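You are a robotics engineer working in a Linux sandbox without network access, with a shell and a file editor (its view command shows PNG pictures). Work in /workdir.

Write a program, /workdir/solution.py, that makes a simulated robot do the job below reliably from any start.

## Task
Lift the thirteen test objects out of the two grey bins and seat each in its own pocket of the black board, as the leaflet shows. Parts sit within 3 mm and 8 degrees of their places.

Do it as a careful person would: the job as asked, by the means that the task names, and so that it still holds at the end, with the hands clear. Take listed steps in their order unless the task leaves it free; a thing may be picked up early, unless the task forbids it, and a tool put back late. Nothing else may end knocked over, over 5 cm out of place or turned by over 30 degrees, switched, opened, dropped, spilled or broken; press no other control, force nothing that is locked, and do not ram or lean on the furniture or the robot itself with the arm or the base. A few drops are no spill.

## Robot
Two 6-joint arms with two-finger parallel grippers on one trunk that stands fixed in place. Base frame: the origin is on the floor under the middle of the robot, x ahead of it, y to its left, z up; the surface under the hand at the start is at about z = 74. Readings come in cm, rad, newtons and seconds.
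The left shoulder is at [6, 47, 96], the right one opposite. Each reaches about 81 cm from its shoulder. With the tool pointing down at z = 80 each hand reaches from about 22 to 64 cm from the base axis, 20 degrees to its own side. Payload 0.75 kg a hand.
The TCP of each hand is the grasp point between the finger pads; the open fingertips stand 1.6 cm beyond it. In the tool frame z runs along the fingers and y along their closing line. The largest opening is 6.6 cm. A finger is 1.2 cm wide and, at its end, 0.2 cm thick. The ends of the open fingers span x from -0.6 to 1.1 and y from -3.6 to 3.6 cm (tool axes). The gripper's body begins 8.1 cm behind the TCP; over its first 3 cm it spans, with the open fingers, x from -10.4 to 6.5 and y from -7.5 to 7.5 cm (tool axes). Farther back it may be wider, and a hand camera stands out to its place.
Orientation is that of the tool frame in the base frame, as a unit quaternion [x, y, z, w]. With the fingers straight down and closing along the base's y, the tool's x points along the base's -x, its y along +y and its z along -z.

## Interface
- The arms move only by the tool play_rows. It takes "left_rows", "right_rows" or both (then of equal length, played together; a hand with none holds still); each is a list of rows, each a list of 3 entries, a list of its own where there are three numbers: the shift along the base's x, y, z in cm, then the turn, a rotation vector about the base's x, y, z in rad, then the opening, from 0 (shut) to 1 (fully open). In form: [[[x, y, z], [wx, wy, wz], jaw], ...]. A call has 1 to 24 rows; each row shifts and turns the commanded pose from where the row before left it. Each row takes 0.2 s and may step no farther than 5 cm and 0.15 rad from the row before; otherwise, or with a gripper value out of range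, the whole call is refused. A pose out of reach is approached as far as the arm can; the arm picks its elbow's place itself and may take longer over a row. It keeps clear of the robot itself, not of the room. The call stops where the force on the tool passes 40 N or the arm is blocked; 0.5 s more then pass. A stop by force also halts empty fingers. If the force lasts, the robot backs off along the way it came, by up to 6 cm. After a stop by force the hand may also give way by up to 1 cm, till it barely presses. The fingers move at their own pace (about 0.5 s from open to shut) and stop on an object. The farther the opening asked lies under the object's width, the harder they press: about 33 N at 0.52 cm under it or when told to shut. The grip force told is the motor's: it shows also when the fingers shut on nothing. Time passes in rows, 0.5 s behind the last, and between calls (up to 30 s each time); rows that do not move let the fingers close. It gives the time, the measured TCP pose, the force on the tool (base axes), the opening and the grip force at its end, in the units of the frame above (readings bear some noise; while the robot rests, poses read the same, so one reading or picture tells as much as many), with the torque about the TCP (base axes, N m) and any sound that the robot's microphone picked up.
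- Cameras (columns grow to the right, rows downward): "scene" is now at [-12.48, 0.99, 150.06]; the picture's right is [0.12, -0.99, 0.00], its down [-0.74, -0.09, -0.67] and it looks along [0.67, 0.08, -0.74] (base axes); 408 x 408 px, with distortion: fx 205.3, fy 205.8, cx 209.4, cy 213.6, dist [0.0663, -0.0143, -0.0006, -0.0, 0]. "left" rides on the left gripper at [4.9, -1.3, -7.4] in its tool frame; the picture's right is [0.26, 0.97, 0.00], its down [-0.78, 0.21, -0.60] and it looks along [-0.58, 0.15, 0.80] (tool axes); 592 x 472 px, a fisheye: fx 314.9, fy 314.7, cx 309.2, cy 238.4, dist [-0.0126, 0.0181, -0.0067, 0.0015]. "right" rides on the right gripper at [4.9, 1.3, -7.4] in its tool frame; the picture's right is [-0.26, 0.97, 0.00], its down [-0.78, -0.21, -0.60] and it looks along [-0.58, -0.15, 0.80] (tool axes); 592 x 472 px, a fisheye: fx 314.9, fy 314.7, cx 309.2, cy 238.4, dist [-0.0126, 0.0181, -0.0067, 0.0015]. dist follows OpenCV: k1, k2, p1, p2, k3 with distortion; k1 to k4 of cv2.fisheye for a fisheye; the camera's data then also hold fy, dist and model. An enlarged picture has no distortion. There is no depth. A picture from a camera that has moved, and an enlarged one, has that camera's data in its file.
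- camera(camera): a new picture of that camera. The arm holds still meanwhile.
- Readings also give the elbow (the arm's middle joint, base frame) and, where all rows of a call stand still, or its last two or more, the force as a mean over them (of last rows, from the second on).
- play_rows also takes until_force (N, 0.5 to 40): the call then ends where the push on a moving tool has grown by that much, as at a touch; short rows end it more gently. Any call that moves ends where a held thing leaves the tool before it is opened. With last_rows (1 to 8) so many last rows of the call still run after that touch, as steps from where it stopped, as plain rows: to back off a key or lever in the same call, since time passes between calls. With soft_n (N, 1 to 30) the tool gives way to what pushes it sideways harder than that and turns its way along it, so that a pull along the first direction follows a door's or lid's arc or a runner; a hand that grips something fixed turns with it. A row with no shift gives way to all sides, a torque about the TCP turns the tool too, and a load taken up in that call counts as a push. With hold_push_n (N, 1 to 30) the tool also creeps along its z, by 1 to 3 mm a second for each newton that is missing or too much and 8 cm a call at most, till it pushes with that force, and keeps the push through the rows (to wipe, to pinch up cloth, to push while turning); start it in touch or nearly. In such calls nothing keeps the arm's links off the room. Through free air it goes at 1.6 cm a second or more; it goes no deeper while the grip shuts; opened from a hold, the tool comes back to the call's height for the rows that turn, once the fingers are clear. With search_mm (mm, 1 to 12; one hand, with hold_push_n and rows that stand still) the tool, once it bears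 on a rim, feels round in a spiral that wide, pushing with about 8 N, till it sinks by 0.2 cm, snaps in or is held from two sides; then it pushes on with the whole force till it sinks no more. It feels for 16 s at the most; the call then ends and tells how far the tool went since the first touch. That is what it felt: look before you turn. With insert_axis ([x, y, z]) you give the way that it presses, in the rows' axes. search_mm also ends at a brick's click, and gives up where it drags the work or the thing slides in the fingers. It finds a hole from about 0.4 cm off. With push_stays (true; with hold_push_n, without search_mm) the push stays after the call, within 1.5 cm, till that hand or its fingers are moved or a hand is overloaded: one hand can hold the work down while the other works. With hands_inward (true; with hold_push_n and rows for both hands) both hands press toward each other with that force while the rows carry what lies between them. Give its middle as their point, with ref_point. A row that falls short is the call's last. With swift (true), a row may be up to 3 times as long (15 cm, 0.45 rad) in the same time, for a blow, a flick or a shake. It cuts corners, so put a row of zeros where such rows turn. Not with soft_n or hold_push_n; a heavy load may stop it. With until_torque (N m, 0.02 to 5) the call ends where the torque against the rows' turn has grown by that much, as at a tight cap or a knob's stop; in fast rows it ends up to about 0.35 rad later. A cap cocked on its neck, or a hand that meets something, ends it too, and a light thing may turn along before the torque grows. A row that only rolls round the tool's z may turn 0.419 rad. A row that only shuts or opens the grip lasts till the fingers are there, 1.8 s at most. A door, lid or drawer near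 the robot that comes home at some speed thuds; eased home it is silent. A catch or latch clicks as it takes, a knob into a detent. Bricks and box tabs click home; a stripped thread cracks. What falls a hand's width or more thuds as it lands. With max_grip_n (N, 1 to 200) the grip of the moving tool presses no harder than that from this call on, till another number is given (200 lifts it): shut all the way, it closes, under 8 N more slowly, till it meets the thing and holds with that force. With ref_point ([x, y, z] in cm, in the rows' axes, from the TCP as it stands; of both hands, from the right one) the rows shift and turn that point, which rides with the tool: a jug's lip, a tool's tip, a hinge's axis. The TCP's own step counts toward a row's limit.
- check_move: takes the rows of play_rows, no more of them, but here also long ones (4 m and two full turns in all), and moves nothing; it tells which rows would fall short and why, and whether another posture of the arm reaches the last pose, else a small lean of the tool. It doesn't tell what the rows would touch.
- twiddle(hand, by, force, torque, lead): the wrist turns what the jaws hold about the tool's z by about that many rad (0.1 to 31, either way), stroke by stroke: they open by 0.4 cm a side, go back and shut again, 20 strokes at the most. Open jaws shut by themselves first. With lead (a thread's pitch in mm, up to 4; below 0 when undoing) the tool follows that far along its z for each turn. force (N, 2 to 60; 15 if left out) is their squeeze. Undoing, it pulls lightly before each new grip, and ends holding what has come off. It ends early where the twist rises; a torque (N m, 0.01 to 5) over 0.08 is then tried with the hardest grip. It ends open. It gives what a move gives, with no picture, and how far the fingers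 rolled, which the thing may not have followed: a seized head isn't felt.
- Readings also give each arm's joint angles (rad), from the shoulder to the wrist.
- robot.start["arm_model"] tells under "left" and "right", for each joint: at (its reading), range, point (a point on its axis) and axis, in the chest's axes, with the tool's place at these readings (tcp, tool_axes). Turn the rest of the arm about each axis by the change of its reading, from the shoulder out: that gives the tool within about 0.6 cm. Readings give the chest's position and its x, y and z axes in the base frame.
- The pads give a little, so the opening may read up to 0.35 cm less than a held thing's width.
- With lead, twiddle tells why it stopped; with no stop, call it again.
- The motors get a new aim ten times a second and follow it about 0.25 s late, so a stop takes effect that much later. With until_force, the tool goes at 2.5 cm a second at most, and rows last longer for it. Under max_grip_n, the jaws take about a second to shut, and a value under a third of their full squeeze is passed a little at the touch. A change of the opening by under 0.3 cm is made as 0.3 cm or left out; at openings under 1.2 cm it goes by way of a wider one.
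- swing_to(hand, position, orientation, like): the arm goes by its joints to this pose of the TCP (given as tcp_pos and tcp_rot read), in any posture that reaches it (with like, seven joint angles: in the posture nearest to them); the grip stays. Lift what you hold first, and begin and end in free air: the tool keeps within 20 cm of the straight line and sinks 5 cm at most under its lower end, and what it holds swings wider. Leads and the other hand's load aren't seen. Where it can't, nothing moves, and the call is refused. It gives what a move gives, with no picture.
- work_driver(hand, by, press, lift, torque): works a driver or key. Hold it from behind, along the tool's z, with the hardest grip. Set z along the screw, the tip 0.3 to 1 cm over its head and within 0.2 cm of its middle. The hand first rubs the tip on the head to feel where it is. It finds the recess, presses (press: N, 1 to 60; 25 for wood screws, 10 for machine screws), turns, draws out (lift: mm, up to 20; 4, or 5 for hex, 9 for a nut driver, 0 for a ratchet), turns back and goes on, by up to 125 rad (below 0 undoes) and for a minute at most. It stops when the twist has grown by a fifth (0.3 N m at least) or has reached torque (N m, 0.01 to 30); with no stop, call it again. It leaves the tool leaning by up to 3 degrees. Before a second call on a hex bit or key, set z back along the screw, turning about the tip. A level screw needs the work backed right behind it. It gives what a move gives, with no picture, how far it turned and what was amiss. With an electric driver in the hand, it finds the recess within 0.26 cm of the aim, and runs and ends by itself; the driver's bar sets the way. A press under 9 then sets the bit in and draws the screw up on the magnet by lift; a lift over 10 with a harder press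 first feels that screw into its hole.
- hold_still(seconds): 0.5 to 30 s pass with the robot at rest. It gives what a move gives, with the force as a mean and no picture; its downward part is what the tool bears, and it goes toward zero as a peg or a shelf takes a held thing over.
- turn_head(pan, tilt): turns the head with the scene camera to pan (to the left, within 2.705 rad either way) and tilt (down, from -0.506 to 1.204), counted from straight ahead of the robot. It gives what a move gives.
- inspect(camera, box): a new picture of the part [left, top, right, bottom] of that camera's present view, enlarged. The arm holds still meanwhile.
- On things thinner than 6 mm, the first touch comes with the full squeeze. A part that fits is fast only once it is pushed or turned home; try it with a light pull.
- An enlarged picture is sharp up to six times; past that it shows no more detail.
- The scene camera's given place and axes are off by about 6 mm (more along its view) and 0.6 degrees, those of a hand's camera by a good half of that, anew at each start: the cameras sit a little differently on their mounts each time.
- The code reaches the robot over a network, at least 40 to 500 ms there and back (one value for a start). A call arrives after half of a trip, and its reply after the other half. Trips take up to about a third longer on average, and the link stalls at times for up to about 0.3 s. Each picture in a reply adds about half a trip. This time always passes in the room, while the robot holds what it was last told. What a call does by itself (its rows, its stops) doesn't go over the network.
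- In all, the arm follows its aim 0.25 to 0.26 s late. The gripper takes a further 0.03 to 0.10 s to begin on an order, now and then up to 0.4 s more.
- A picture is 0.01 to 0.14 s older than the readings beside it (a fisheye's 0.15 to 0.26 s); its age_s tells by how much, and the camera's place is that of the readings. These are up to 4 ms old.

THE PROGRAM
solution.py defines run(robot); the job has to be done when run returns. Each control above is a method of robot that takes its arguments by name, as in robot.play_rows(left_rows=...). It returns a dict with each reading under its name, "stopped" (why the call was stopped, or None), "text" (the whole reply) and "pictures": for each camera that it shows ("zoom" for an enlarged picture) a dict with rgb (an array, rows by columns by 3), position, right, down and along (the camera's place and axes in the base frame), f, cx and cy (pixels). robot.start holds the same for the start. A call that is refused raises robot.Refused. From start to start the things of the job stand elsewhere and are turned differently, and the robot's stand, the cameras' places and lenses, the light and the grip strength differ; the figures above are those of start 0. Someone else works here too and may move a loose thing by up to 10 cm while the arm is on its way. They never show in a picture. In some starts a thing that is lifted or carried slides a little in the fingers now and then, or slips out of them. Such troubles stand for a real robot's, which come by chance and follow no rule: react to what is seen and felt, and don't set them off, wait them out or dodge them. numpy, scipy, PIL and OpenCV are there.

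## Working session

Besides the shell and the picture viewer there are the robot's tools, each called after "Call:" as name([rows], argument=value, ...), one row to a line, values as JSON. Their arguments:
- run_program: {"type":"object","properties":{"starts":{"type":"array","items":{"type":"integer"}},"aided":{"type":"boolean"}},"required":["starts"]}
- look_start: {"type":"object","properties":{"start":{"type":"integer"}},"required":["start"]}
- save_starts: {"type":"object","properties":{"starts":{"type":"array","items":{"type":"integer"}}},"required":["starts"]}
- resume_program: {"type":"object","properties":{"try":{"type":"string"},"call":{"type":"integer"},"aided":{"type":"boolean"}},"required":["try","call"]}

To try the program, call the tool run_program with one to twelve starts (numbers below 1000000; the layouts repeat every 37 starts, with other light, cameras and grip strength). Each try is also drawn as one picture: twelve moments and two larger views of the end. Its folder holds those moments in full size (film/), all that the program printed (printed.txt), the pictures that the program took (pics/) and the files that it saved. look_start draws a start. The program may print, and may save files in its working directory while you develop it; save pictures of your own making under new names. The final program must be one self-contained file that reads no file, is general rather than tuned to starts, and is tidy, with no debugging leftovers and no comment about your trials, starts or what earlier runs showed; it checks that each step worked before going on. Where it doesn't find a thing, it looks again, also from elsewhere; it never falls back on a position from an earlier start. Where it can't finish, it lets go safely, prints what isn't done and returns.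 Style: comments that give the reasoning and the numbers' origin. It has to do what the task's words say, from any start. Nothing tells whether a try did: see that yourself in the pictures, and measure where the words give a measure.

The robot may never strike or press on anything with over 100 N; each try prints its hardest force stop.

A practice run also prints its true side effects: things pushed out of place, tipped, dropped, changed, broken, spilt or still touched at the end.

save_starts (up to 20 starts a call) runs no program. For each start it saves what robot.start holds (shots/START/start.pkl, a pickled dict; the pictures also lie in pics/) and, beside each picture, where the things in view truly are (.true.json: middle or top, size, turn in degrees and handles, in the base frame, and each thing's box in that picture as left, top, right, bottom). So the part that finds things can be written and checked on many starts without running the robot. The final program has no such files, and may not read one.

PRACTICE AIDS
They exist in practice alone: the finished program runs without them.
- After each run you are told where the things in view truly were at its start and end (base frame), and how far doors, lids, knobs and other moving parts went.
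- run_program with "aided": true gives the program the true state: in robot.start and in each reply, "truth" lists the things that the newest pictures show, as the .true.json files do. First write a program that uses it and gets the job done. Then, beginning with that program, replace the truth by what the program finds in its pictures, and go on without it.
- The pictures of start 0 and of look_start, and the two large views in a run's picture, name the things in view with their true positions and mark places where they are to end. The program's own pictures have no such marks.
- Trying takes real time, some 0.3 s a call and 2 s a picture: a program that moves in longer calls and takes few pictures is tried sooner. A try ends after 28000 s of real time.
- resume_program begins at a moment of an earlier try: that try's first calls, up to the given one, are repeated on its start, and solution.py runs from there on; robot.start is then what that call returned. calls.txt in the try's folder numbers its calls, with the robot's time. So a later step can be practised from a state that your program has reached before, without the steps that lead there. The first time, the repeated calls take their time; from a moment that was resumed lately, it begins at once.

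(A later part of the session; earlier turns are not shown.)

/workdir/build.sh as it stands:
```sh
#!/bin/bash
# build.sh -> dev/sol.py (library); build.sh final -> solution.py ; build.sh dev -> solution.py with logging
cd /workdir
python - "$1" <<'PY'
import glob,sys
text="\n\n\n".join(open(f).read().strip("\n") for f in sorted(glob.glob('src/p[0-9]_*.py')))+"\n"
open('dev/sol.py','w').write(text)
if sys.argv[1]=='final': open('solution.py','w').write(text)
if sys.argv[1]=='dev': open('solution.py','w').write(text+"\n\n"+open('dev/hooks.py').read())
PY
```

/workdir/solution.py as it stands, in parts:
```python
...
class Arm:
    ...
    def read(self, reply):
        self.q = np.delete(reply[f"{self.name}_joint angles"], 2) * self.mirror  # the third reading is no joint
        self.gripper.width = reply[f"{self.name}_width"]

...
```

```bash
cd /workdir && cat src/p6_workplace.py
```

```text
# ----------------------------------------------------------------------------------------------
# The workplace: what stands where, and the looks that tell it.
# ----------------------------------------------------------------------------------------------

# How far a part may be from where it was last seen: on a level floor, askew, and in its pocket's play.
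LEVEL = spread((0.15, 0.15, 0.02), (0.3, 0.3, 2))
ASKEW = spread(0.25, 4)
SEATED = spread((0.06, 0.06, 0.03), (0.5, 0.5, 1.5))
# The robot's own base, with the room that it keeps round it according to check_move.
ROBOT_BASE = Convex([(x, y, z) for y in (-62, 62) for x, z in ((5, 74), (5, 83), (19.5, 83), (21.5, 79), (21.5, 74))])


def placed(solid, T, sigma):
    """A part at rest. Turns mean nothing for the ball, whose grips are counted from no turn."""
    if isinstance(solid, Ball):
        return Body(solid, pose(t=T[:3, 3]), sigma * [1, 1, 1, 1e-3, 1e-3, 1e-3])
    return Body(solid, T, sigma)


class Workplace:
    """A right fit finds 0.7 to 1 of its edge samples and a wrong one mostly under half; hence the bounds on support."""

    def __init__(self, robot):
        self.robot, self.arms = robot, [Arm(robot, "left"), Arm(robot, "right")]
        self.board, self.bins, self.scene, self.wide = None, [], None, None
        self.parts = {}  # the parts that rest somewhere known, as Bodies
        self.seated = set()
        self.last_seen = {}  # where each missing part was
        self.mirages = []  # (solid, position) of finds that a closer look didn't bear out
        self.casts = {}  # each camera's colour cast

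    def seat(self, solid):
        return self.board.T @ self.board.model.seat(solid)

    def bodies(self, without=()):
        return [self.board, *self.bins, *[part for solid, part in self.parts.items() if solid not in without]]

    def terrain(self, without=()):
        if self.board is None:
            return Terrain([])
        floors = [Convex(np.vstack([at_height(box.model.floor, z) for z in (0, -1)])).at(box.T) for box in self.bins]
        # The leaflet leans back from at least 2 cm behind the board; this wedge takes it in wherever it stands.
        leaflet = Convex([(x, y, z) for x in (-38, 38) for y, z in ((12.5, -2), (27, 25), (35, 25), (35, -2))])
        lumps = [lump for body in self.bodies(without) for lump in body.lumps]
        return Terrain([*lumps, *floors, leaflet.at(self.board.T), ROBOT_BASE])

    def lose(self, solid, position):
        self.parts.pop(solid, None)
        self.seated.discard(solid)
        self.last_seen[solid] = np.r_[position[:2], Board.TOP_Z]

    def doubt(self, solid):
        """Drops a find, which from now on only a hand camera can bring back."""
        self.mirages.append((solid, self.parts[solid].T[:3, 3]))
        self.lose(*self.mirages[-1])

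    def tint(self, name, view, camera):
        """Gives a view its camera's colour cast, taken from the board and the bins, which are nearly neutral."""
        uv = view.pixels(camera, np.vstack([moved(body.T, at_height(grid((10, 1), (10, 1)), 0))
                                            for body in (self.board, *self.bins)]))
        if view.contains(uv).sum() > 200:
            self.casts[name] = np.median(view.chromas(uv[view.contains(uv)]), 0) - chroma((128, 131, 136))
        view.white = self.casts.get(name, view.white)
        return view

    def search(self, view, camera, solids, middle, half, askew=False, blockers=(), least=0.55):
        """Seeks some parts in a square round `middle`. A find that scores over `least` replaces what was known."""
        step = 2.3 * length(middle - camera[:3, 3]) / view.f[0]  # 2.3 px, about what the edge maps bridge
        spots = at_height(grid((half, step), (half, step)) + middle[:2], TABLE_Z)
        spots = spots[moved(inverse(self.board.T), spots)[:, 1] < 13]  # farther back is the leaflet, with its pictures
        for body, outline in [(self.board, self.board.model.outline)] + [(box, box.model.floor) for box in self.bins]:
            spots[inside(outline, moved(inverse(body.T), spots)), 2] = body.T[2, 3]
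        sigma = spread(0.4, 8) if askew else spread((0.25, 0.25, 0.03), (0.5, 0.5, 6))
        sought = set(solids)

        def rank(body):
            """Of two finds that score alike, the one nearer to where the part was is the likelier."""
            return 0.01 * length(body.T[:3, 3] - self.last_seen.get(body.model, body.T[:3, 3])) - body.score

        def downs(solid):
            """A part that has never been seen is first sought upright, as the kit is set out."""
            return solid.slants() if askew else solid.downs if solid in self.last_seen else solid.downs[:1]

        def believed(body):
            """There are many more ways to lie askew, and so more chance likenesses, which a higher score keeps out."""
            refuted = not blockers and any(solid is body.model and length(body.T[:3, 3] - spot) < 1.5
                                           for solid, spot in self.mirages)
            return body.score > least + 0.15 * askew and not refuted and self.has_room(body, sought, askew)

        # Coloured parts come first; what they explain can't then be taken for a grey one.
        for coloured in sorted({solid.coloured for solid in solids}, reverse=True):
            known = self.bodies(sought)
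            rest = view if coloured else view.without(camera, known, blockers)
            lumps = [*blockers, *[lump for body in known[1:] for lump in body.lumps]]
            candidates = [body for solid in solids if solid.coloured == coloured
                          for body in find_part(solid, rest, camera, spots, downs(solid), sigma, lumps)]
            for body in sorted(candidates, key=rank):
                if body.model in sought and believed(body):
                    self.parts[body.model] = placed(body.model, body.T, ASKEW if askew else LEVEL)
                    sought.discard(body.model)
        return not sought

    def has_room(self, part, without, askew):
        """Whether a part reaches no deeper into other things than a fit can be off; askew, it may dip into a pocket."""
        points = np.vstack([lump.centre + share * (lump.corners - lump.centre)
                            for lump in part.lumps for share in (0.3, 0.65, 1)])
        return all(lump.distance(points).min() > (-0.12 if body in self.bins and not askew else -0.5)
                   for body in self.bodies(without) if not (askew and body is self.board) for lump in body.lumps)

    # The scene camera.

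    def zoom(self, point, half):
        """An enlarged picture that takes in `half` cm to either side of a point; it is sharp up to six times."""
        middle = self.wide.pixels(self.scene.T, np.array(point, float))
        depth = self.scene.T[:3, 2] @ (point - self.scene.T[:3, 3])
        size = max(half * self.wide.f[0] / depth, self.wide.size[0] / 12)
        left, top = np.clip(middle - size, 0, self.wide.size - 2 * size)
        box = [int(round(side)) for side in (left, top, left + 2 * size, top + 2 * size)]
        return View(self.robot.inspect(camera="scene", box=box)["pictures"]["zoom"])

    def find_fixtures(self, pan):
        """Seeks the board and the bins with the head turned by `pan`. Returns a view of each bin if all are found."""
        self.robot.turn_head(pan=pan, tilt=0.85)  # down at the table 55 cm ahead, in the middle of the arms' reach
        self.wide = View(self.robot.camera(camera="scene")["pictures"]["scene"])
        self.scene = Body(None, self.wide.given, spread(0.8, 0.6))  # as the robot's description says
        found = find_board(self.zoom(np.array([55, 50 * pan, Board.TOP_Z]), 38), self.scene.T, Board())
        if found.support < 0.6:
            return None
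        # The board is level and of known height, so what the fit says otherwise is the camera's error.
        level = flat_pose(*found.T[:2, 3], Board.TOP_Z, np.arctan2(found.T[1, 0], found.T[0, 0]))
        self.scene.T = level @ inverse(found.T) @ self.scene.T
        sides = [level @ pose(t=(x, 0, Bin.FLOOR_Z - Board.TOP_Z)) for x in (-Bin.OFFSET, Bin.OFFSET)]
        views, sigma = [self.zoom(T[:3, 3], 20) for T in (level, *sides)], spread((1, 1, 0), (0, 0, 1))
        board = Body(found.model, level, sigma)
        bins = [Body(Bin(), find_bin(view, self.scene.T, side), sigma) for view, side in zip(views[1:], sides)]
        fit(views, self.scene, [board, *bins], looseness=0.3)
        if min(box.support for box in bins) < 0.35:  # their grey rims are faint against the table
            return None
        self.board, *self.bins = (Body(body.model, body.T) for body in (board, *bins))
        self.seated = board.model.filled
        return views[1:]

    def survey(self):
        """Finds the board, the bins and the parts. The board's measured pose anchors all other poses."""
        views = self.find_fixtures(0) or self.find_fixtures(0.25) or self.find_fixtures(-0.25)
        if not views:
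            raise Trouble("the board and its bins aren't in sight")
        # A weak find in one bin is believed only if the other has nothing better.
        for least, (view, box) in itertools.product((0.7, 0.55), zip(views, self.bins)):
            missing = [solid for solid in SOLIDS if solid not in self.parts]
            view = self.tint("scene", view, self.scene.T)
            self.search(view, self.scene.T, missing, box.T[:3, 3], 13, least=least)

    # The hand cameras.

    def picture(self, arm):
        return View(self.robot.camera(camera=arm.name)["pictures"][arm.name])

    def fingers(self, arm):
        """The fingers, in the hand camera's frame."""
        return [lump.at(inverse(arm.mount)) for lump in arm.gripper.lumps]

    def calibrate(self, arm):
        """Finds where the camera sits on its mount, from the outlines of the open fingers."""
        # It is off by "a good half" of the scene camera's 6 mm, and most along its view.
        view, camera = self.picture(arm), Body(None, arm.mount, spread((0.25, 0.25, 0.35), 0.15))
        shifts = grid((0.7, 0.07), (0.7, 0.07), (0.9, 0.15))
        camera.T = inverse(best_shift(view, camera.T, arm.gripper, np.eye(4), shifts)[1]) @ camera.T
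        if fit([view], camera, [Body(arm.gripper, np.eye(4))], looseness=0.3) < 0.5:
            return False
        arm.mount = camera.T
        return True

    def measure_cargo(self, arm, view):
        """Finds how the part lies in the fingers. It can slide between the pads and swing about them."""
        solid, last, camera = arm.cargo.model, arm.cargo.T, Body(None, arm.mount)
        blockers = [*arm.gripper.lumps, self.board.model.rim.at(inverse(arm.tool) @ self.board.T)]
        lumps = [lump.at(inverse(arm.mount)) for lump in blockers]
        swings = 0 if isinstance(solid, Ball) else 1
        loose = spread((0.25, 0.08, 0.25), swings * np.array([1.5, 4, 2.5]))
        picked = spread((0.06, 0.05, 0.06), swings * np.array([1.5, 1.5, 2]))  # how well a pick tells the pose
        # Its pocket's floor has the part's colour, so poses are judged by edges of any colour.
        plain = copy.copy(view)
        plain.colour_blind = True

        def judged(T):
            body = Body(solid, T, loose / 10)
            fit([plain], camera, [body], lumps, 0, 2)
            return body

        def fitted(T, sigma, looseness):
            body = Body(solid, T, sigma)
            fit([view], camera, [body], lumps, looseness)
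            return judged(body.T)

        def better(known, rival):
            """Slides are rare, so a rival has to be clearly better."""
            return rival if rival.evidence > 1.15 * known.evidence and rival.support > known.support + 0.15 else known

        best = better(judged(last) if arm.cargo.support else fitted(last, picked, 2), fitted(last, loose, 0.5))
        if best.support < max(0.88 * arm.cargo.support, 0.7):
            # It seems to have slid, so all that the pads could still hold is swept.
            shifts = grid((2, 0.09), (0, 1), (2, 0.09))
            turns = np.vstack([grid((0, 1), (swings * 48, 4), (0, 1)),
                               grid((swings * 16, 8), (0, 1), (swings * 16, 8))]) * DEG
            candidates = [best_shift(view, arm.mount, solid, T, shifts, blockers, 8)
                          for T in nudged(last, np.c_[0 * turns, turns])]
            rivals = [fitted(T, loose, 0.3) for T in distinct(candidates, 8, 0.4)]
            best = better(best, max(rivals, key=lambda body: body.evidence))
        arm.cargo = best

    def look(self, arm):
        """Takes a hand picture; learns where the hand truly is, and where the parts in view are."""
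        view, blockers = self.picture(arm), self.fingers(arm)
        if arm.cargo:
            self.measure_cargo(arm, view)
            blockers += [lump.at(inverse(arm.mount)) for lump in arm.cargo.lumps]
        camera, bodies = arm.expected_camera(), self.bodies()
        sure = camera.prior.diagonal()[3:].max() < (1.2 * DEG) ** 2  # near enough for a fit without a sweep

        def fitted(T, looseness):
            camera.T = T
            for body in bodies:
                body.T = body.expected
            return fit([view], camera, bodies, blockers, looseness)

        if not sure or fitted(camera.expected, 1.0) < 0.4:
            unmoved = Body(None, camera.expected, camera.prior)
            starts = (T for reach in (3.5, 8) for T in aim_camera(view, unmoved, bodies, blockers, reach))
            # Where little is in view, the expected pose is worth more than a poor match elsewhere.
            if not any(fitted(T, 0.7) > 0.55 for T in starts):
                fitted(camera.expected, 0.5)
                if not sure:
                    camera.T, camera.covariance = camera.expected, camera.prior
                    for body in bodies:
                        body.support = 0.0
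        arm.learn(camera)
        # A loose part that showed well is now known better than before.
        for solid, part in self.parts.items():
            part.T = part.expected = part.T if part.support > 0.45 and solid not in self.seated else part.expected
        return self.tint(arm.name, view, camera.T)

    def hand_search(self, arm, view, solids, middle, **options):
        blockers = [lump.at(arm.tool) for lump in arm.gripper.lumps]
        return self.search(view, arm.tool @ arm.mount, solids, middle, 12, blockers=blockers, **options)
```

```bash
cd /workdir && cat src/p7_job.py
```

```text
# ----------------------------------------------------------------------------------------------
# The job.
# ----------------------------------------------------------------------------------------------

ROWS = [SOLIDS[:4], SOLIDS[4:9], SOLIDS[9:]]  # the leaflet's steps


class Job(Workplace):
    def __init__(self, robot):
        super().__init__(robot)
        self.grips = {}  # each part's grips, worked out once
        self.given_up = set()  # parts that a whole search didn't find
        self.blocks_left = 10  # an arm that is blocked so often no longer knows the room, and had better stop

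    # Getting ready.

    @staticmethod
    def hanging(heading=0.0, lean=0.0):
        """The turn of a hand that hangs down with its camera toward the robot, and leans out by `lean`."""
        return about(2, heading) @ about(1, -lean) @ np.diag([-1.0, 1, -1])

    def rest_pose(self, arm):
        """Beside the robot: clear of the other arm and of the scene camera's view."""
        return pose(self.hanging(), (24, 54 * arm.side, 102))

    def park(self, arm):
        if length(gap(self.rest_pose(arm), arm.tool)[:3]) > 5:
            arm.travel(self.rest_pose(arm), self.terrain())

    def make_way(self, arm):
        self.park(self.arms[arm is self.arms[0]])

    def prepare(self):
        """Surveys the table, and shows each hand the board till it has had two good looks at it."""
        for arm in self.arms:
            arm.swing(self.rest_pose(arm))
        self.survey()
        for arm in self.arms[::-1]:
            calibrated, good_looks = self.calibrate(arm), 0
            self.make_way(arm)
            # Till its errors are known a hand stays high, where they only seem to turn the picture.
            for x, y, z, lean, heading in ((-13, 24, 18, 0, 0), (-8, 16, 11, 25, -35), (-16, 12, 14, 15, -20),
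                                           (-10, 20, 12, 20, -50), (-14, 6, 12, 30, -30)):
                R = self.hanging(heading * arm.side * DEG, lean * DEG)
                arm.travel(pose(R, self.board.T[:3, 3] + (x, y * arm.side, z)), self.terrain())
                calibrated = calibrated or self.calibrate(arm)
                self.look(arm)
                good_looks += self.board.support > 0.6
                if good_looks == 2:
                    break
            else:
                raise Trouble(f"the {arm.name} camera can't tell where it is")

    # Finding what has gone missing.

    def peer(self, point):
        """Brings a hand camera to where it sees `point` from 22 cm, just ahead of the fingertips."""
        options = []
        for arm in self.arms:
            heading = np.arctan2(*(point - arm.shoulder)[1::-1])
            tools = pose(self.hanging(heading, np.arange(0, 51, 10) * DEG), point) @ pose(t=(3, 0, -14))
            options += zip(posture_cost(arm, tools), [arm] * len(tools), tools)
        cost, arm, tool = min(options, key=lambda option: option[0])
        if cost < HOPELESS:
            self.make_way(arm)
            arm.jaw = 1.0
            arm.travel(tool, self.terrain())
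            return arm, self.look(arm)
        return None, None

    def find(self, solid):
        """Seeks a part where it was, then all over the table, and last of all lying askew anywhere.

        Near where it was it can be in its pocket, level or askew. These take turns at being tried first,
        so that a false find isn't simply made again."""
        middle, bins = self.board.T[:3, 3], [box.T[:3, 3] for box in self.bins]
        likely = [self.last_seen[solid]] if solid in self.last_seen else bins
        near = self.last_seen.setdefault(solid, middle)
        tiles = sorted(middle + at_height(grid((22, 22), (46, 23)) - (3, 0), 0), key=lambda tile: length(tile - near))
        first = ("pocket", "level", "askew")[sum(other is solid for other, _ in self.mirages) % 3]

        def by_hand(point):
            arm, view = self.peer(point)
            return arm and any(self.hand_search(arm, view, [solid], point, askew=askew)
                               for askew in ((True, False) if first == "askew" else (False, True)))

        def by_scene(point, askew):
            for arm in self.arms:
                self.park(arm)
            view = self.tint("scene", self.zoom(point, 17), self.scene.T)
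            return self.search(view, self.scene.T, [solid], point, 13, askew)

        return (first == "pocket" and length(near - self.seat(solid)[:3, 3]) < 4 and self.visit_seat(solid)
                or any(map(by_hand, likely)) or any(by_scene(tile, False) for tile in tiles)
                or any(map(by_hand, (middle, *bins))) or any(by_scene(tile, True) for tile in tiles))

    # Planning.

    def plans(self, solid):
        """Ever more thorough plans for a part, made only as they are asked for."""
        terrain, seat, seats = self.terrain([solid]), self.seat(solid), {}
        for arm in self.arms:
            # A part is let go 0.3 cm over its pocket's floor. It is aimed 0.05 cm short, because a hand that meets
            # the chamfer gives way outward: into the pocket from the near side, but onto the rim from the far one.
            # At the end of its reach an arm gains by leaning the part back; with its near edge in, it tips home.
            foot, inward = seat[:3, 3] - UP * solid.height / 2, unit((arm.shoulder - seat[:3, 3]) * (1 - UP))
            hinge, aim = np.cross(UP, inward) * DEG, foot + 0.05 * inward + 0.3 * UP
            seats[arm] = [(pose(turn(lean * hinge), aim + 0.04 * lean * UP) @ shifted(seat, -foot), cost)
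                          for lean, cost in ((0, 0), (4, 5), (8, 12), (12, 24))]
        for thorough, downs in ((False, solid.downs[:1]), (True, solid.downs[:1]), (True, solid.downs)):
            if (solid, thorough) not in self.grips:
                self.grips[solid, thorough] = Grips.of(solid, thorough)
            yield Plan(self.grips[solid, thorough], self.arms, terrain, seats, self.stops(solid, downs))

    def free_spots(self, solid):
        """Spots on the table 8.5 cm before the board, where both arms reach."""
        spots = [np.array([self.board.T[0, 3] - 19, y]) for y in (-14, 0, 14)]
        others = [part.T[:2, 3] for other, part in self.parts.items() if other is not solid]
        return [spot for spot in spots if all(length(other - spot) > 7 for other in others)]

    def stops(self, solid, downs):
        """Poses, with their costs, in which a part can be set down to be taken anew."""
        stops = [(solid.resting(down, *spot, TABLE_Z, yaw), 12 * isinstance(solid, Ball) + 2 * (down[2] > -1))
                 for spot in self.free_spots(solid) for down in downs for yaw in solid.yaws(down, 15 * DEG)]
        if isinstance(solid, Ball):
            # The ball might roll off the table; the spool's pocket holds it about as deep as its own.
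            nest = next(other for other in SOLIDS if other.name == "wooden spool")
            if nest not in self.seated:
                stops.append((pose(t=np.r_[self.seat(nest)[:2, 3], self.seat(solid)[2, 3] + 0.1]), 0))
        return stops

    @staticmethod
    def choose(plans, ask):
        """The first plan whose answer isn't awkward, or else the best, with that answer."""
        answers = []
        for plan in plans:
            answers.append((plan, ask(plan)))
            if answers[-1][1][0] < AWKWARD:
                break
        return min(answers, key=lambda answer: answer[1][0])

    @staticmethod
    def hand_cost(arm, tool, opening, terrain):
        return posture_cost(arm, tool[None])[0] + terrain.cost(moved(tool, arm.gripper.points(opening)))

    # Taking a part.

    def check_parts(self, arm, solid):
        """Looks ahead, and seeks anew the parts that don't show as expected, since someone may have moved them."""
        view = self.look(arm)
        for other, part in list(self.parts.items()):
            near = other not in self.seated and length(part.T[:3, 3] - arm.tool[:3, 3]) < 16
            if near and part.shown > 0.3 and part.support < (0.6 if other is solid else 0.25):
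                self.last_seen[other] = part.T[:3, 3]
                least = max(0.55 if other.coloured else 0.7, part.support + 0.1)  # much else is grey
                found = self.hand_search(arm, view, [other], part.T[:3, 3], least=least)
                if other is solid and not found and part.support < 0.35:
                    self.doubt(solid)
                    raise Trouble(f"the {solid.name} isn't where it was")

    def straddle(self, arm, solid, tool, opening):
        """Lowers the open fingers round a part, looking before each move, unless it turns out to be seated."""
        planned, terrain = self.parts[solid].T, self.terrain()
        grip, allowed = inverse(planned) @ tool, self.hand_cost(arm, tool, opening, self.terrain([solid])) + 20
        self.make_way(arm)
        arm.rise(terrain)
        arm.jaw = opening / Gripper.FULL
        # The first look is from back along the fingers, which keeps the part in the picture.
        arm.travel(tool @ pose(t=(0, 0, -4)), terrain)
        if length(planned[:3, 3] - self.seat(solid)[:3, 3]) < 0.6 and self.check_seat(arm, solid):
            return False
        for height in (terrain.lift(tool[None], arm.points())[0] - 0.8, 1.0, 0):
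            self.check_parts(arm, solid)
            now, terrain = solid.like(self.parts[solid].T, planned), self.terrain([solid])
            # Where the fingertips would graze something, the grip may be up to 0.25 cm shallower.
            tool = now @ grip
            tool = shifted(tool, UP * np.clip(terrain.intrusion(moved(tool, arm.gripper.points(opening)))[0], 0, 0.25))
            # The hand follows a part that is up to 1.5 cm or 20 degrees off; any farther, and it is planned anew.
            far_off = length(gap(now, planned) * [1, 1, 1, 4, 4, 4]) > 1.5
            if far_off or self.hand_cost(arm, tool, opening, terrain) > allowed:
                raise Trouble(f"the grip planned for the {solid.name} no longer suits")
            arm.line_to(shifted(tool, UP * height))
        if length(gap(arm.tool, tool)[:3]) > 0.25:
            arm.line_to(tool, touching=True)
        return True

    def draw_out(self, solid):
        """Draws a part that leaves no room for a grip 2.5 cm aside, with one fingertip just behind its top."""
        corners, around, others = moved(self.parts[solid].T, solid.hull.corners), self.terrain(), self.terrain([solid])
        # The tip goes 0.6 cm under the part's top, or over the ball's middle, where a bin's walls have drawn back.
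        middle = np.r_[corners[:, :2].mean(0), min(corners[:, 2].min() + 2.8, corners[:, 2].max() - 0.6)]
        # What would stop the part is taken just over the board's top, since it can tip out of a pocket.
        options, outline = [], at_height(corners[:, :2], Board.TOP_Z + 0.8)
        for arm, side, angles in itertools.product(self.arms, (1, -1), grid((180, 10), (30, 15)) * DEG):
            R = self.hanging(*angles)
            way = side * R[:, 1]
            tip = middle + way * (((corners - middle) @ way).min() - 0.4)
            tool = pose(R, tip) @ pose(t=(-Gripper.PAD[0], side * Gripper.FULL / 2, -Gripper.TIP_Z))
            cost = (self.hand_cost(arm, tool, Gripper.FULL, around) + others.cost(outline + 2.5 * way)
                    + self.hand_cost(arm, shifted(tool, 2.9 * way), Gripper.FULL, others))
            options.append((cost, arm, tool, way))
        cost, arm, tool, way = min(options, key=lambda option: option[0])
        if cost >= HOPELESS:
            self.doubt(solid)  # so hopeless a place may have been misjudged
        elif self.straddle(arm, solid, tool, Gripper.FULL):
            self.lose(solid, middle + 2.5 * way)
            arm.line_to(shifted(arm.tool, 2.9 * way), 0.3, touching=True)
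            arm.rise(around)

    def pick(self, solid):
        """Takes a part up. Returns the arm and the plan, or nothing if the part turns out to be seated."""
        planned = self.parts[solid].T
        plan, (cost, arm, g, tool) = self.choose(self.plans(solid), lambda plan: plan.first_grip(planned))
        if cost >= HOPELESS:
            if plan.direct.min() < HOPELESS:  # its pocket can be reached, so it is where the part lies that hinders
                self.draw_out(solid)
            raise Impossible(f"no grip takes the {solid.name} to its pocket")
        opening = plan.grips.openings[g]
        if not self.straddle(arm, solid, tool, opening):
            return None
        arm.set_jaw(0)
        # The pads give, so the opening reads up to 0.35 cm less than the part's width.
        if not -0.7 < arm.gripper.width - plan.grips.widths[g] < 0.4:
            arm.set_jaw(opening)
            self.doubt(solid)
            raise Trouble(f"the fingers didn't close on the {solid.name} as expected")
        # Closing centres the part and squares it with the pads.
        off = (inverse(arm.tool) @ self.parts.pop(solid).T - inverse(tool) @ planned)[:3, 3]
        arm.cargo = Body(solid, shifted(inverse(plan.grips.tools[g]), off * [1, 0, 1]))
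        plan.terrain = self.terrain()
        arm.rise(plan.terrain)
        self.look(arm)
        return arm, plan

    # Putting it down.

    def put(self, arm, plans=()):
        """Takes the part to its pocket or to a stop, and plans anew whenever it has slid too far in the fingers."""
        solid = arm.cargo.model
        for _ in range(4):
            plan, (cost, place, tool) = self.choose(itertools.chain(plans, self.plans(solid)),
                                                    lambda plan: plan.destination(arm))
            if cost >= HOPELESS:
                break
            plans, aim = [plan], tool @ arm.cargo.T
            allowed = self.hand_cost(arm, tool, arm.gripper.width + 2 * RELEASE, plan.terrain) + 20
            arm.travel(tool, plan.terrain)
            self.look(arm)
            if arm.cargo.support < 0.3:
                break
            if self.lower(arm, aim, plan.terrain, allowed):
                self.let_go(arm, placed(solid, solid.like(place, aim), LEVEL))
                if length(place[:2, 3] - self.seat(solid)[:2, 3]) < 2:
                    self.check_seat(arm, solid)
                return
        self.set_aside(arm)

    def miss(self, arm, place):
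        """How far the part's foot is from its place: the worst of its corners sideways, and upward."""
        solid, now = arm.cargo.model, arm.tool @ arm.cargo.T
        wanted = moved(solid.like(place, now), solid.hull.corners)
        off = (moved(now, solid.hull.corners) - wanted)[wanted[:, 2] < wanted[:, 2].min() + 1.0]
        return length(off[:, :2]).max(), off[:, 2].max()

    def lower(self, arm, place, terrain, allowed):
        """Lowers the part to its place, looking after each move. Returns whether it got there."""
        solid = arm.cargo.model
        depth = terrain.intrusion(moved(place, solid.hull.corners))[0] - Terrain.MARGINS[0, 1]
        in_pocket, start = depth > 0.3, arm.tool

        def move(height, touching=False):
            """Brings the part, as it now lies in the fingers, to `height` over its place, unless that is awkward."""
            tool = solid.like(place, start @ arm.cargo.T) @ inverse(arm.cargo.T)
            if self.hand_cost(arm, tool, arm.gripper.width + 2 * RELEASE, terrain) > allowed:
                return False
            arm.line_to(shifted(tool, UP * height), 1.2 if height > depth + 0.5 else 0.4, touching)
            if in_pocket or not touching:
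                self.look(arm)
            return True

        if not in_pocket:
            return move(0.7) and move(0.05, touching=True)
        for sunk in (0.4, 0.3, 0.25):  # a foot that is past the chamfer, 0.15 cm deep, can only slide home
            # Play and chamfer take in a foot that is 0.22 cm off, and the way down adds about 0.1 cm.
            for height in (1.0, 0.3, 0.25, 0.2, 0.2):
                if not move(depth + height):
                    return False
                if height < 1 and self.miss(arm, place)[0] < 0.13:
                    break
            if not move(0, touching=True):
                return False
            if self.miss(arm, place)[1] < depth - sunk:
                return True
        return False

    def let_go(self, arm, part):
        """Opens the fingers only a little, to spare the neighbours; 0.2 cm of it is the pads' give."""
        self.parts[part.model], arm.cargo = part, None
        arm.set_jaw(arm.gripper.width + 2 * RELEASE + 0.2)
        arm.rise(self.terrain())

    def set_aside(self, arm):
        """Sets a part that has no place to go on the table just as it is held, to be found and taken anew."""
        solid, terrain = arm.cargo.model, self.terrain()
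        spot = min(self.free_spots(solid) or [arm.tool[:2, 3]], key=lambda spot: length(spot - arm.shoulder[:2]))
        heading = np.arctan2(*(spot - arm.shoulder[:2])[::-1])
        turns = self.hanging(heading, np.arange(0, 61, 5) * DEG)
        tools = pose(turns, np.r_[spot, TABLE_Z]) @ pose(t=-arm.cargo.T[:3, 3])
        tools = shifted(tools, np.outer(terrain.intrusion(moved(tools, arm.points()))[:, 0], UP))
        heights = (tools @ arm.cargo.T)[:, 2, 3]  # the lower its middle, the less it can topple
        tool = tools[np.argmin(posture_cost(arm, tools) + 10 * heights)]
        arm.travel(tool, terrain)
        arm.line_to(tool, 0.6, touching=True)
        self.let_go(arm, placed(solid, arm.tool @ arm.cargo.T, ASKEW))
        self.lose(solid, spot)

    # Checking.

    def sits(self, view, camera, solid, blockers=()):
        """Fits a part in its pocket, wedged in it or perched on it. Returns the fit, if any, and whether it is home."""
        seat, rim = self.seat(solid), self.board.model.rim.at(self.board.T)
        lumps = [lump for other, part in self.parts.items() if other is not solid for lump in part.lumps]
        lumps = [*blockers, *[lump.at(inverse(camera)) for lump in (rim, *lumps)]]
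        # An empty pocket's edges can pass for half of a coloured part's, and for three quarters of a grey one's.
        least, loose = 0.55 if solid.coloured else 0.8, spread((0.15, 0.15, 0.25), 4)

        def fitted(view, T, sigma, credit=0.0):
            """A fit, scored by its support and a credit for being likely or unlikely beforehand."""
            part = placed(solid, T, sigma)
            fit([view], Body(None, camera), [part], lumps, 0.5, 4)
            # A fit that lies under the pocket's floor has mistaken its depth.
            possible = part.shown > 0.3 and (sigma is SEATED or part.T[2, 3] > seat[2, 3] - 0.2)
            part.score = possible * (part.support + credit)
            return part

        def verdict(fits):
            best = max(fits, key=lambda part: part.score)
            off, seen = gap(solid.like(best.T, seat), seat), min(best.score, best.support) > least
            # The task allows 3 mm and 8 degrees; the rest is left for the error of the fit.
            return best if seen else None, seen and length(off[:3]) < 0.24 and length(off[3:]) < 6 * DEG

        fits = [fitted(view, seat, SEATED), fitted(view, seat, loose, 0.05)]
        fits += [fitted(view, shifted(seat, UP * z), loose) for z in (0.4, 0.8, 1.2)]
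        if blockers and not verdict(fits)[1]:
            # A hand camera is near enough to sweep leans of up to 30 degrees, with the pocket's own edges left out.
            turns, shifts = grid((30, 10), (30, 10), (10, 10)) * DEG, grid((1, 0.1), (1, 0.1), (0.5, 0.25))
            rest = view.without(camera, [self.board], [lump.at(camera) for lump in blockers])
            candidates = [best_shift(rest, camera, solid, T, shifts, [rim], 8)
                          for T in nudged(shifted(seat, 0.7 * UP), np.c_[0 * turns, turns])]
            fits += [fitted(rest, T, loose, -0.1) for T in distinct(candidates, 10, 0.4)]
        return verdict(fits)

    def check_seat(self, arm, solid):
        """Tells from a hand picture whether the part is home; if not, notes how it lies."""
        seat = self.seat(solid)
        self.parts[solid] = placed(solid, seat, ASKEW)
        view = self.look(arm)
        best, home = self.sits(view, arm.tool @ arm.mount, solid, self.fingers(arm))
        if home:
            self.parts[solid] = placed(solid, seat, SEATED)
            self.seated.add(solid)
        elif best:
            self.parts[solid] = placed(solid, best.T, ASKEW)
        else:
            self.doubt(solid)
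            raise Trouble(f"the {solid.name} isn't in its pocket")
        return home

    def visit_seat(self, solid):
        """Takes a hand camera to a part's pocket to check it. Returns whether the part is in it or on it."""
        arm, _ = self.peer(self.seat(solid)[:3, 3])
        return arm and not self.attempt(self.check_seat, arm, solid)

    def review(self):
        """Goes over the whole board, by the scene camera and by hand where that leaves a doubt."""
        for arm in self.arms:
            self.park(arm)
        view = self.zoom(self.board.T[:3, 3], 20)
        for solid in [solid for solid in SOLIDS if solid in self.seated]:
            if not self.sits(view, self.scene.T, solid)[1]:
                self.seated.discard(solid)
                self.visit_seat(solid)

    # The whole.

    def attempt(self, step, *arguments):
        """Runs a step; after trouble, sorts out what the hands hold. Returns the trouble, if any."""
        try:
            step(*arguments)
        except (Trouble, self.robot.Refused, np.linalg.LinAlgError) as trouble:
            self.blocks_left -= isinstance(trouble, Blocked)
            for arm in self.arms:
                if arm.cargo:
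                    arm.read(self.robot.hold_still(seconds=2))  # time for the fingers to close and a part to settle
                    if arm.empty:
                        self.lose(arm.cargo.model, arm.tool[:3, 3])
                        arm.cargo = None
            return trouble

    def advance(self, solid):
        """Brings a part one move nearer to its pocket."""
        for arm in self.arms:
            if arm.cargo:
                return self.put(arm)
        # Any missing part could be in the hand's way, so all are sought first.
        for other in SOLIDS:
            if other not in self.parts and other not in self.given_up and not self.find(other):
                self.given_up.add(other)
        if solid not in self.parts:
            raise Impossible(f"the {solid.name} can't be found")
        taken = self.pick(solid)
        if taken:
            self.put(taken[0], [taken[1]])

    def do(self):
        """Fills the board row by row, and returns what is left undone, with the reasons.

        A part that can't be done gets another turn at the end of its row, and again in two more rounds."""
        troubles = {}
        for _ in range(3):
            self.given_up.clear()
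            for solid in (solid for row in ROWS for solid in row * 2):
                for _ in range(12):  # three moves at the most, and the rest for mishaps
                    if solid in self.seated or self.blocks_left <= 0:
                        break
                    troubles[solid] = self.attempt(self.advance, solid)
                    if isinstance(troubles[solid], Impossible):
                        break
            for arm in self.arms * 2:
                if arm.cargo:
                    self.attempt(self.set_aside, arm)
            self.attempt(self.review)
            if len(self.seated) == len(SOLIDS) or self.blocks_left <= 0:
                break
        return {solid: troubles.get(solid) for solid in SOLIDS if solid not in self.seated}


def run(robot):
    job = Job(robot)
    trouble = job.attempt(job.prepare) and job.attempt(job.prepare)  # a second time if the first one fails
    undone = {solid: trouble for solid in SOLIDS} if trouble else job.do()
    for arm in job.arms:
        job.attempt(job.park, arm)
    for solid, trouble in undone.items():
        print(f"Not done: the {solid.name} isn't in its pocket" + (f" ({trouble})." if trouble else "."))
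    if not undone:
        print("All thirteen parts are seated.")
```

```bash
cd /workdir && ls dev/tweak.py 2>&1; ./build.sh final && wc solution.py && awk 'length>120' solution.py | wc -l && (python -m pyflakes solution.py 2>&1 | head) ; python -c "import ast;ast.parse(open('solution.py').read())"; grep -n -i -E "print\(|open\(|pickle|truth|debug|todo|start [0-9]|trial|run [0-9]" solution.py; cp solution.py dev/final_035.py
```

```text
ls: cannot access 'dev/tweak.py': No such file or directory
  2028  14515 112826 solution.py
0
python3.13: No module named pyflakes
804:    trials = grid(*[(reach, max(3 / size, reach / 22)) for size in sizes[:3]])
805:    trials = trials[length(trials) <= reach] @ mix.T[:3]
807:                             for batch in np.array_split(trials, 1 + len(trials) // 2000)])
808:    scores *= 1 - 0.1 * (length(trials) / reach) ** 2
810:    return distinct(zip(scores[best], nudged(camera.T, trials[best] @ ways)), 3, 0.3)
2026:        print(f"Not done: the {solid.name} isn't in its pocket" + (f" ({trouble})." if trouble else "."))
2028:        print("All thirteen parts are seated.")
```

```bash
cd /workdir && sed -i 's/\btrials\b/offsets/g' src/p3_vision.py && ./build.sh final && awk 'length>120' solution.py | wc -l && sed -n 795,812p solution.py && python - <<'PY'
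import ast,re,collections
src=open('/workdir/solution.py').read()
tree=ast.parse(src)
names=collections.Counter(re.findall(r'[A-Za-z_][A-Za-z_0-9]*',src))
defs=set()
for n in ast.walk(tree):
    if isinstance(n,(ast.FunctionDef,ast.ClassDef)): defs.add(n.name)
    if isinstance(n,ast.Name) and isinstance(n.ctx,ast.Store): defs.add(n.id)
    if isinstance(n,ast.Attribute) and isinstance(n.ctx,ast.Store): defs.add(n.attr)
    if isinstance(n,ast.arg): defs.add(n.arg)
print('once:',[d for d in defs if names[d]<2])
# unused locals
for f in ast.walk(tree):
    if isinstance(f,ast.FunctionDef):
        st={n.id for n in ast.walk(f) if isinstance(n,ast.Name) and isinstance(n.ctx,ast.Store)}|{a.arg for a in f.args.args}
        ld={n.id for n in ast.walk(f) if isinstance(n,ast.Name) and isinstance(n.ctx,ast.Load)}
        u=st-ld-{'_','self'}
        if u: print(f.name,u)
PY
cp solution.py dev/final_035.py; md5sum solution.py
```

```text
0
    """The likeliest few poses of a camera that may be up to `reach` times its spread off.

    Of its six ways to move, only the three that shift the picture most are swept."""
    marks = Marks(view, camera.T, bodies, [lump.at(camera.T) for lump in blockers], spacing=9)
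    if len(marks.uv) < 10:
        return []
    ways = np.linalg.cholesky(camera.prior).T
    rates = np.array([view.pixels(nudged(camera.T, 0.01 * way), marks.points) - marks.uv for way in ways]) / 0.01
    mix, sizes, _ = np.linalg.svd(rates.reshape(6, -1) / len(marks.uv) ** 0.5, full_matrices=False)
    offsets = grid(*[(reach, max(3 / size, reach / 22)) for size in sizes[:3]])
    offsets = offsets[length(offsets) <= reach] @ mix.T[:3]
    scores = np.concatenate([marks.sweep(marks.uv + np.tensordot(batch, rates, 1))
                             for batch in np.array_split(offsets, 1 + len(offsets) // 2000)])
    scores *= 1 - 0.1 * (length(offsets) / reach) ** 2
    best = np.argsort(-scores)[:200]
    return distinct(zip(scores[best], nudged(camera.T, offsets[best] @ ways)), 3, 0.3)


once: ['run']
e7e4524e39013a4b1741a8743abbbccc  solution.py
```

Call:
run_program(starts=[1048])

```text
start 1048: the program ran to its end; ended at 1030 s after 465 calls; force stops 0; side effects: none; picture: runs/035_start1048/film.png
truly, at the start (base frame, cm): cross block middle [52.4, -25.3, 76.0], turned 169.0 degrees; small skittle middle [62.4, 46.1, 77.6], turned 99.0 degrees; triangle block middle [44.5, -20.8, 76.0], turned 23.0 degrees; oval block middle [53.5, 42.1, 75.9], turned 46.0 degrees; test cube middle [52.3, -18.9, 76.0], turned 134.0 degrees; wooden spool middle [48.7, -34.4, 76.6], turned -160.0 degrees; t-shaped block middle [58.1, 32.1, 76.0], turned -74.0 degrees; wooden ball middle [50.9, 35.4, 76.5], turned -3.0 degrees; test bar middle [60.3, -22.2, 75.9], turned 16.0 degrees; steel cylinder middle [44.9, 35.0, 76.8], turned -138.0 degrees; half-round block middle [64.5, 36.1, 76.0], turned 110.0 degrees; hexagon block middle [64.2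, 29.5, 76.1], turned -76.0 degrees; rubber slab middle [65.1, -32.8, 75.8], turned -120.0 degrees
truly, at the end (base frame, cm): cross block middle [61.9, 15.6, 76.2], turned -90.0 degrees; small skittle middle [62.0, 8.6, 77.8], turned 21.0 degrees; triangle block middle [61.6, 1.0, 76.2], turned 150.0 degrees; oval block middle [62.0, -5.5, 76.1], turned -91.0 degrees; test cube middle [54.9, 18.9, 76.2], turned 90.0 degrees; wooden spool middle [55.0, 12.0, 76.8], turned -120.0 degrees; t-shaped block middle [54.2, 5.0, 76.2], turned -90.0 degrees; wooden ball middle [54.9, -1.9, 76.7], turned -19.0 degrees; test bar middle [55.0, -9.0, 76.1], turned 90.0 degrees; steel cylinder middle [48.0, 15.5, 77.0], turned -147.0 degrees; half-round block middle [48.1, 8.6, 76.2], turned -90.0 degrees; hexagon block middle [48.0, 1.6, 76.3], turned -91.0 degrees; rubber slab middle [48.1, -5.5, 76.0], turned -90.0 degrees
All thirteen parts are seated.
```

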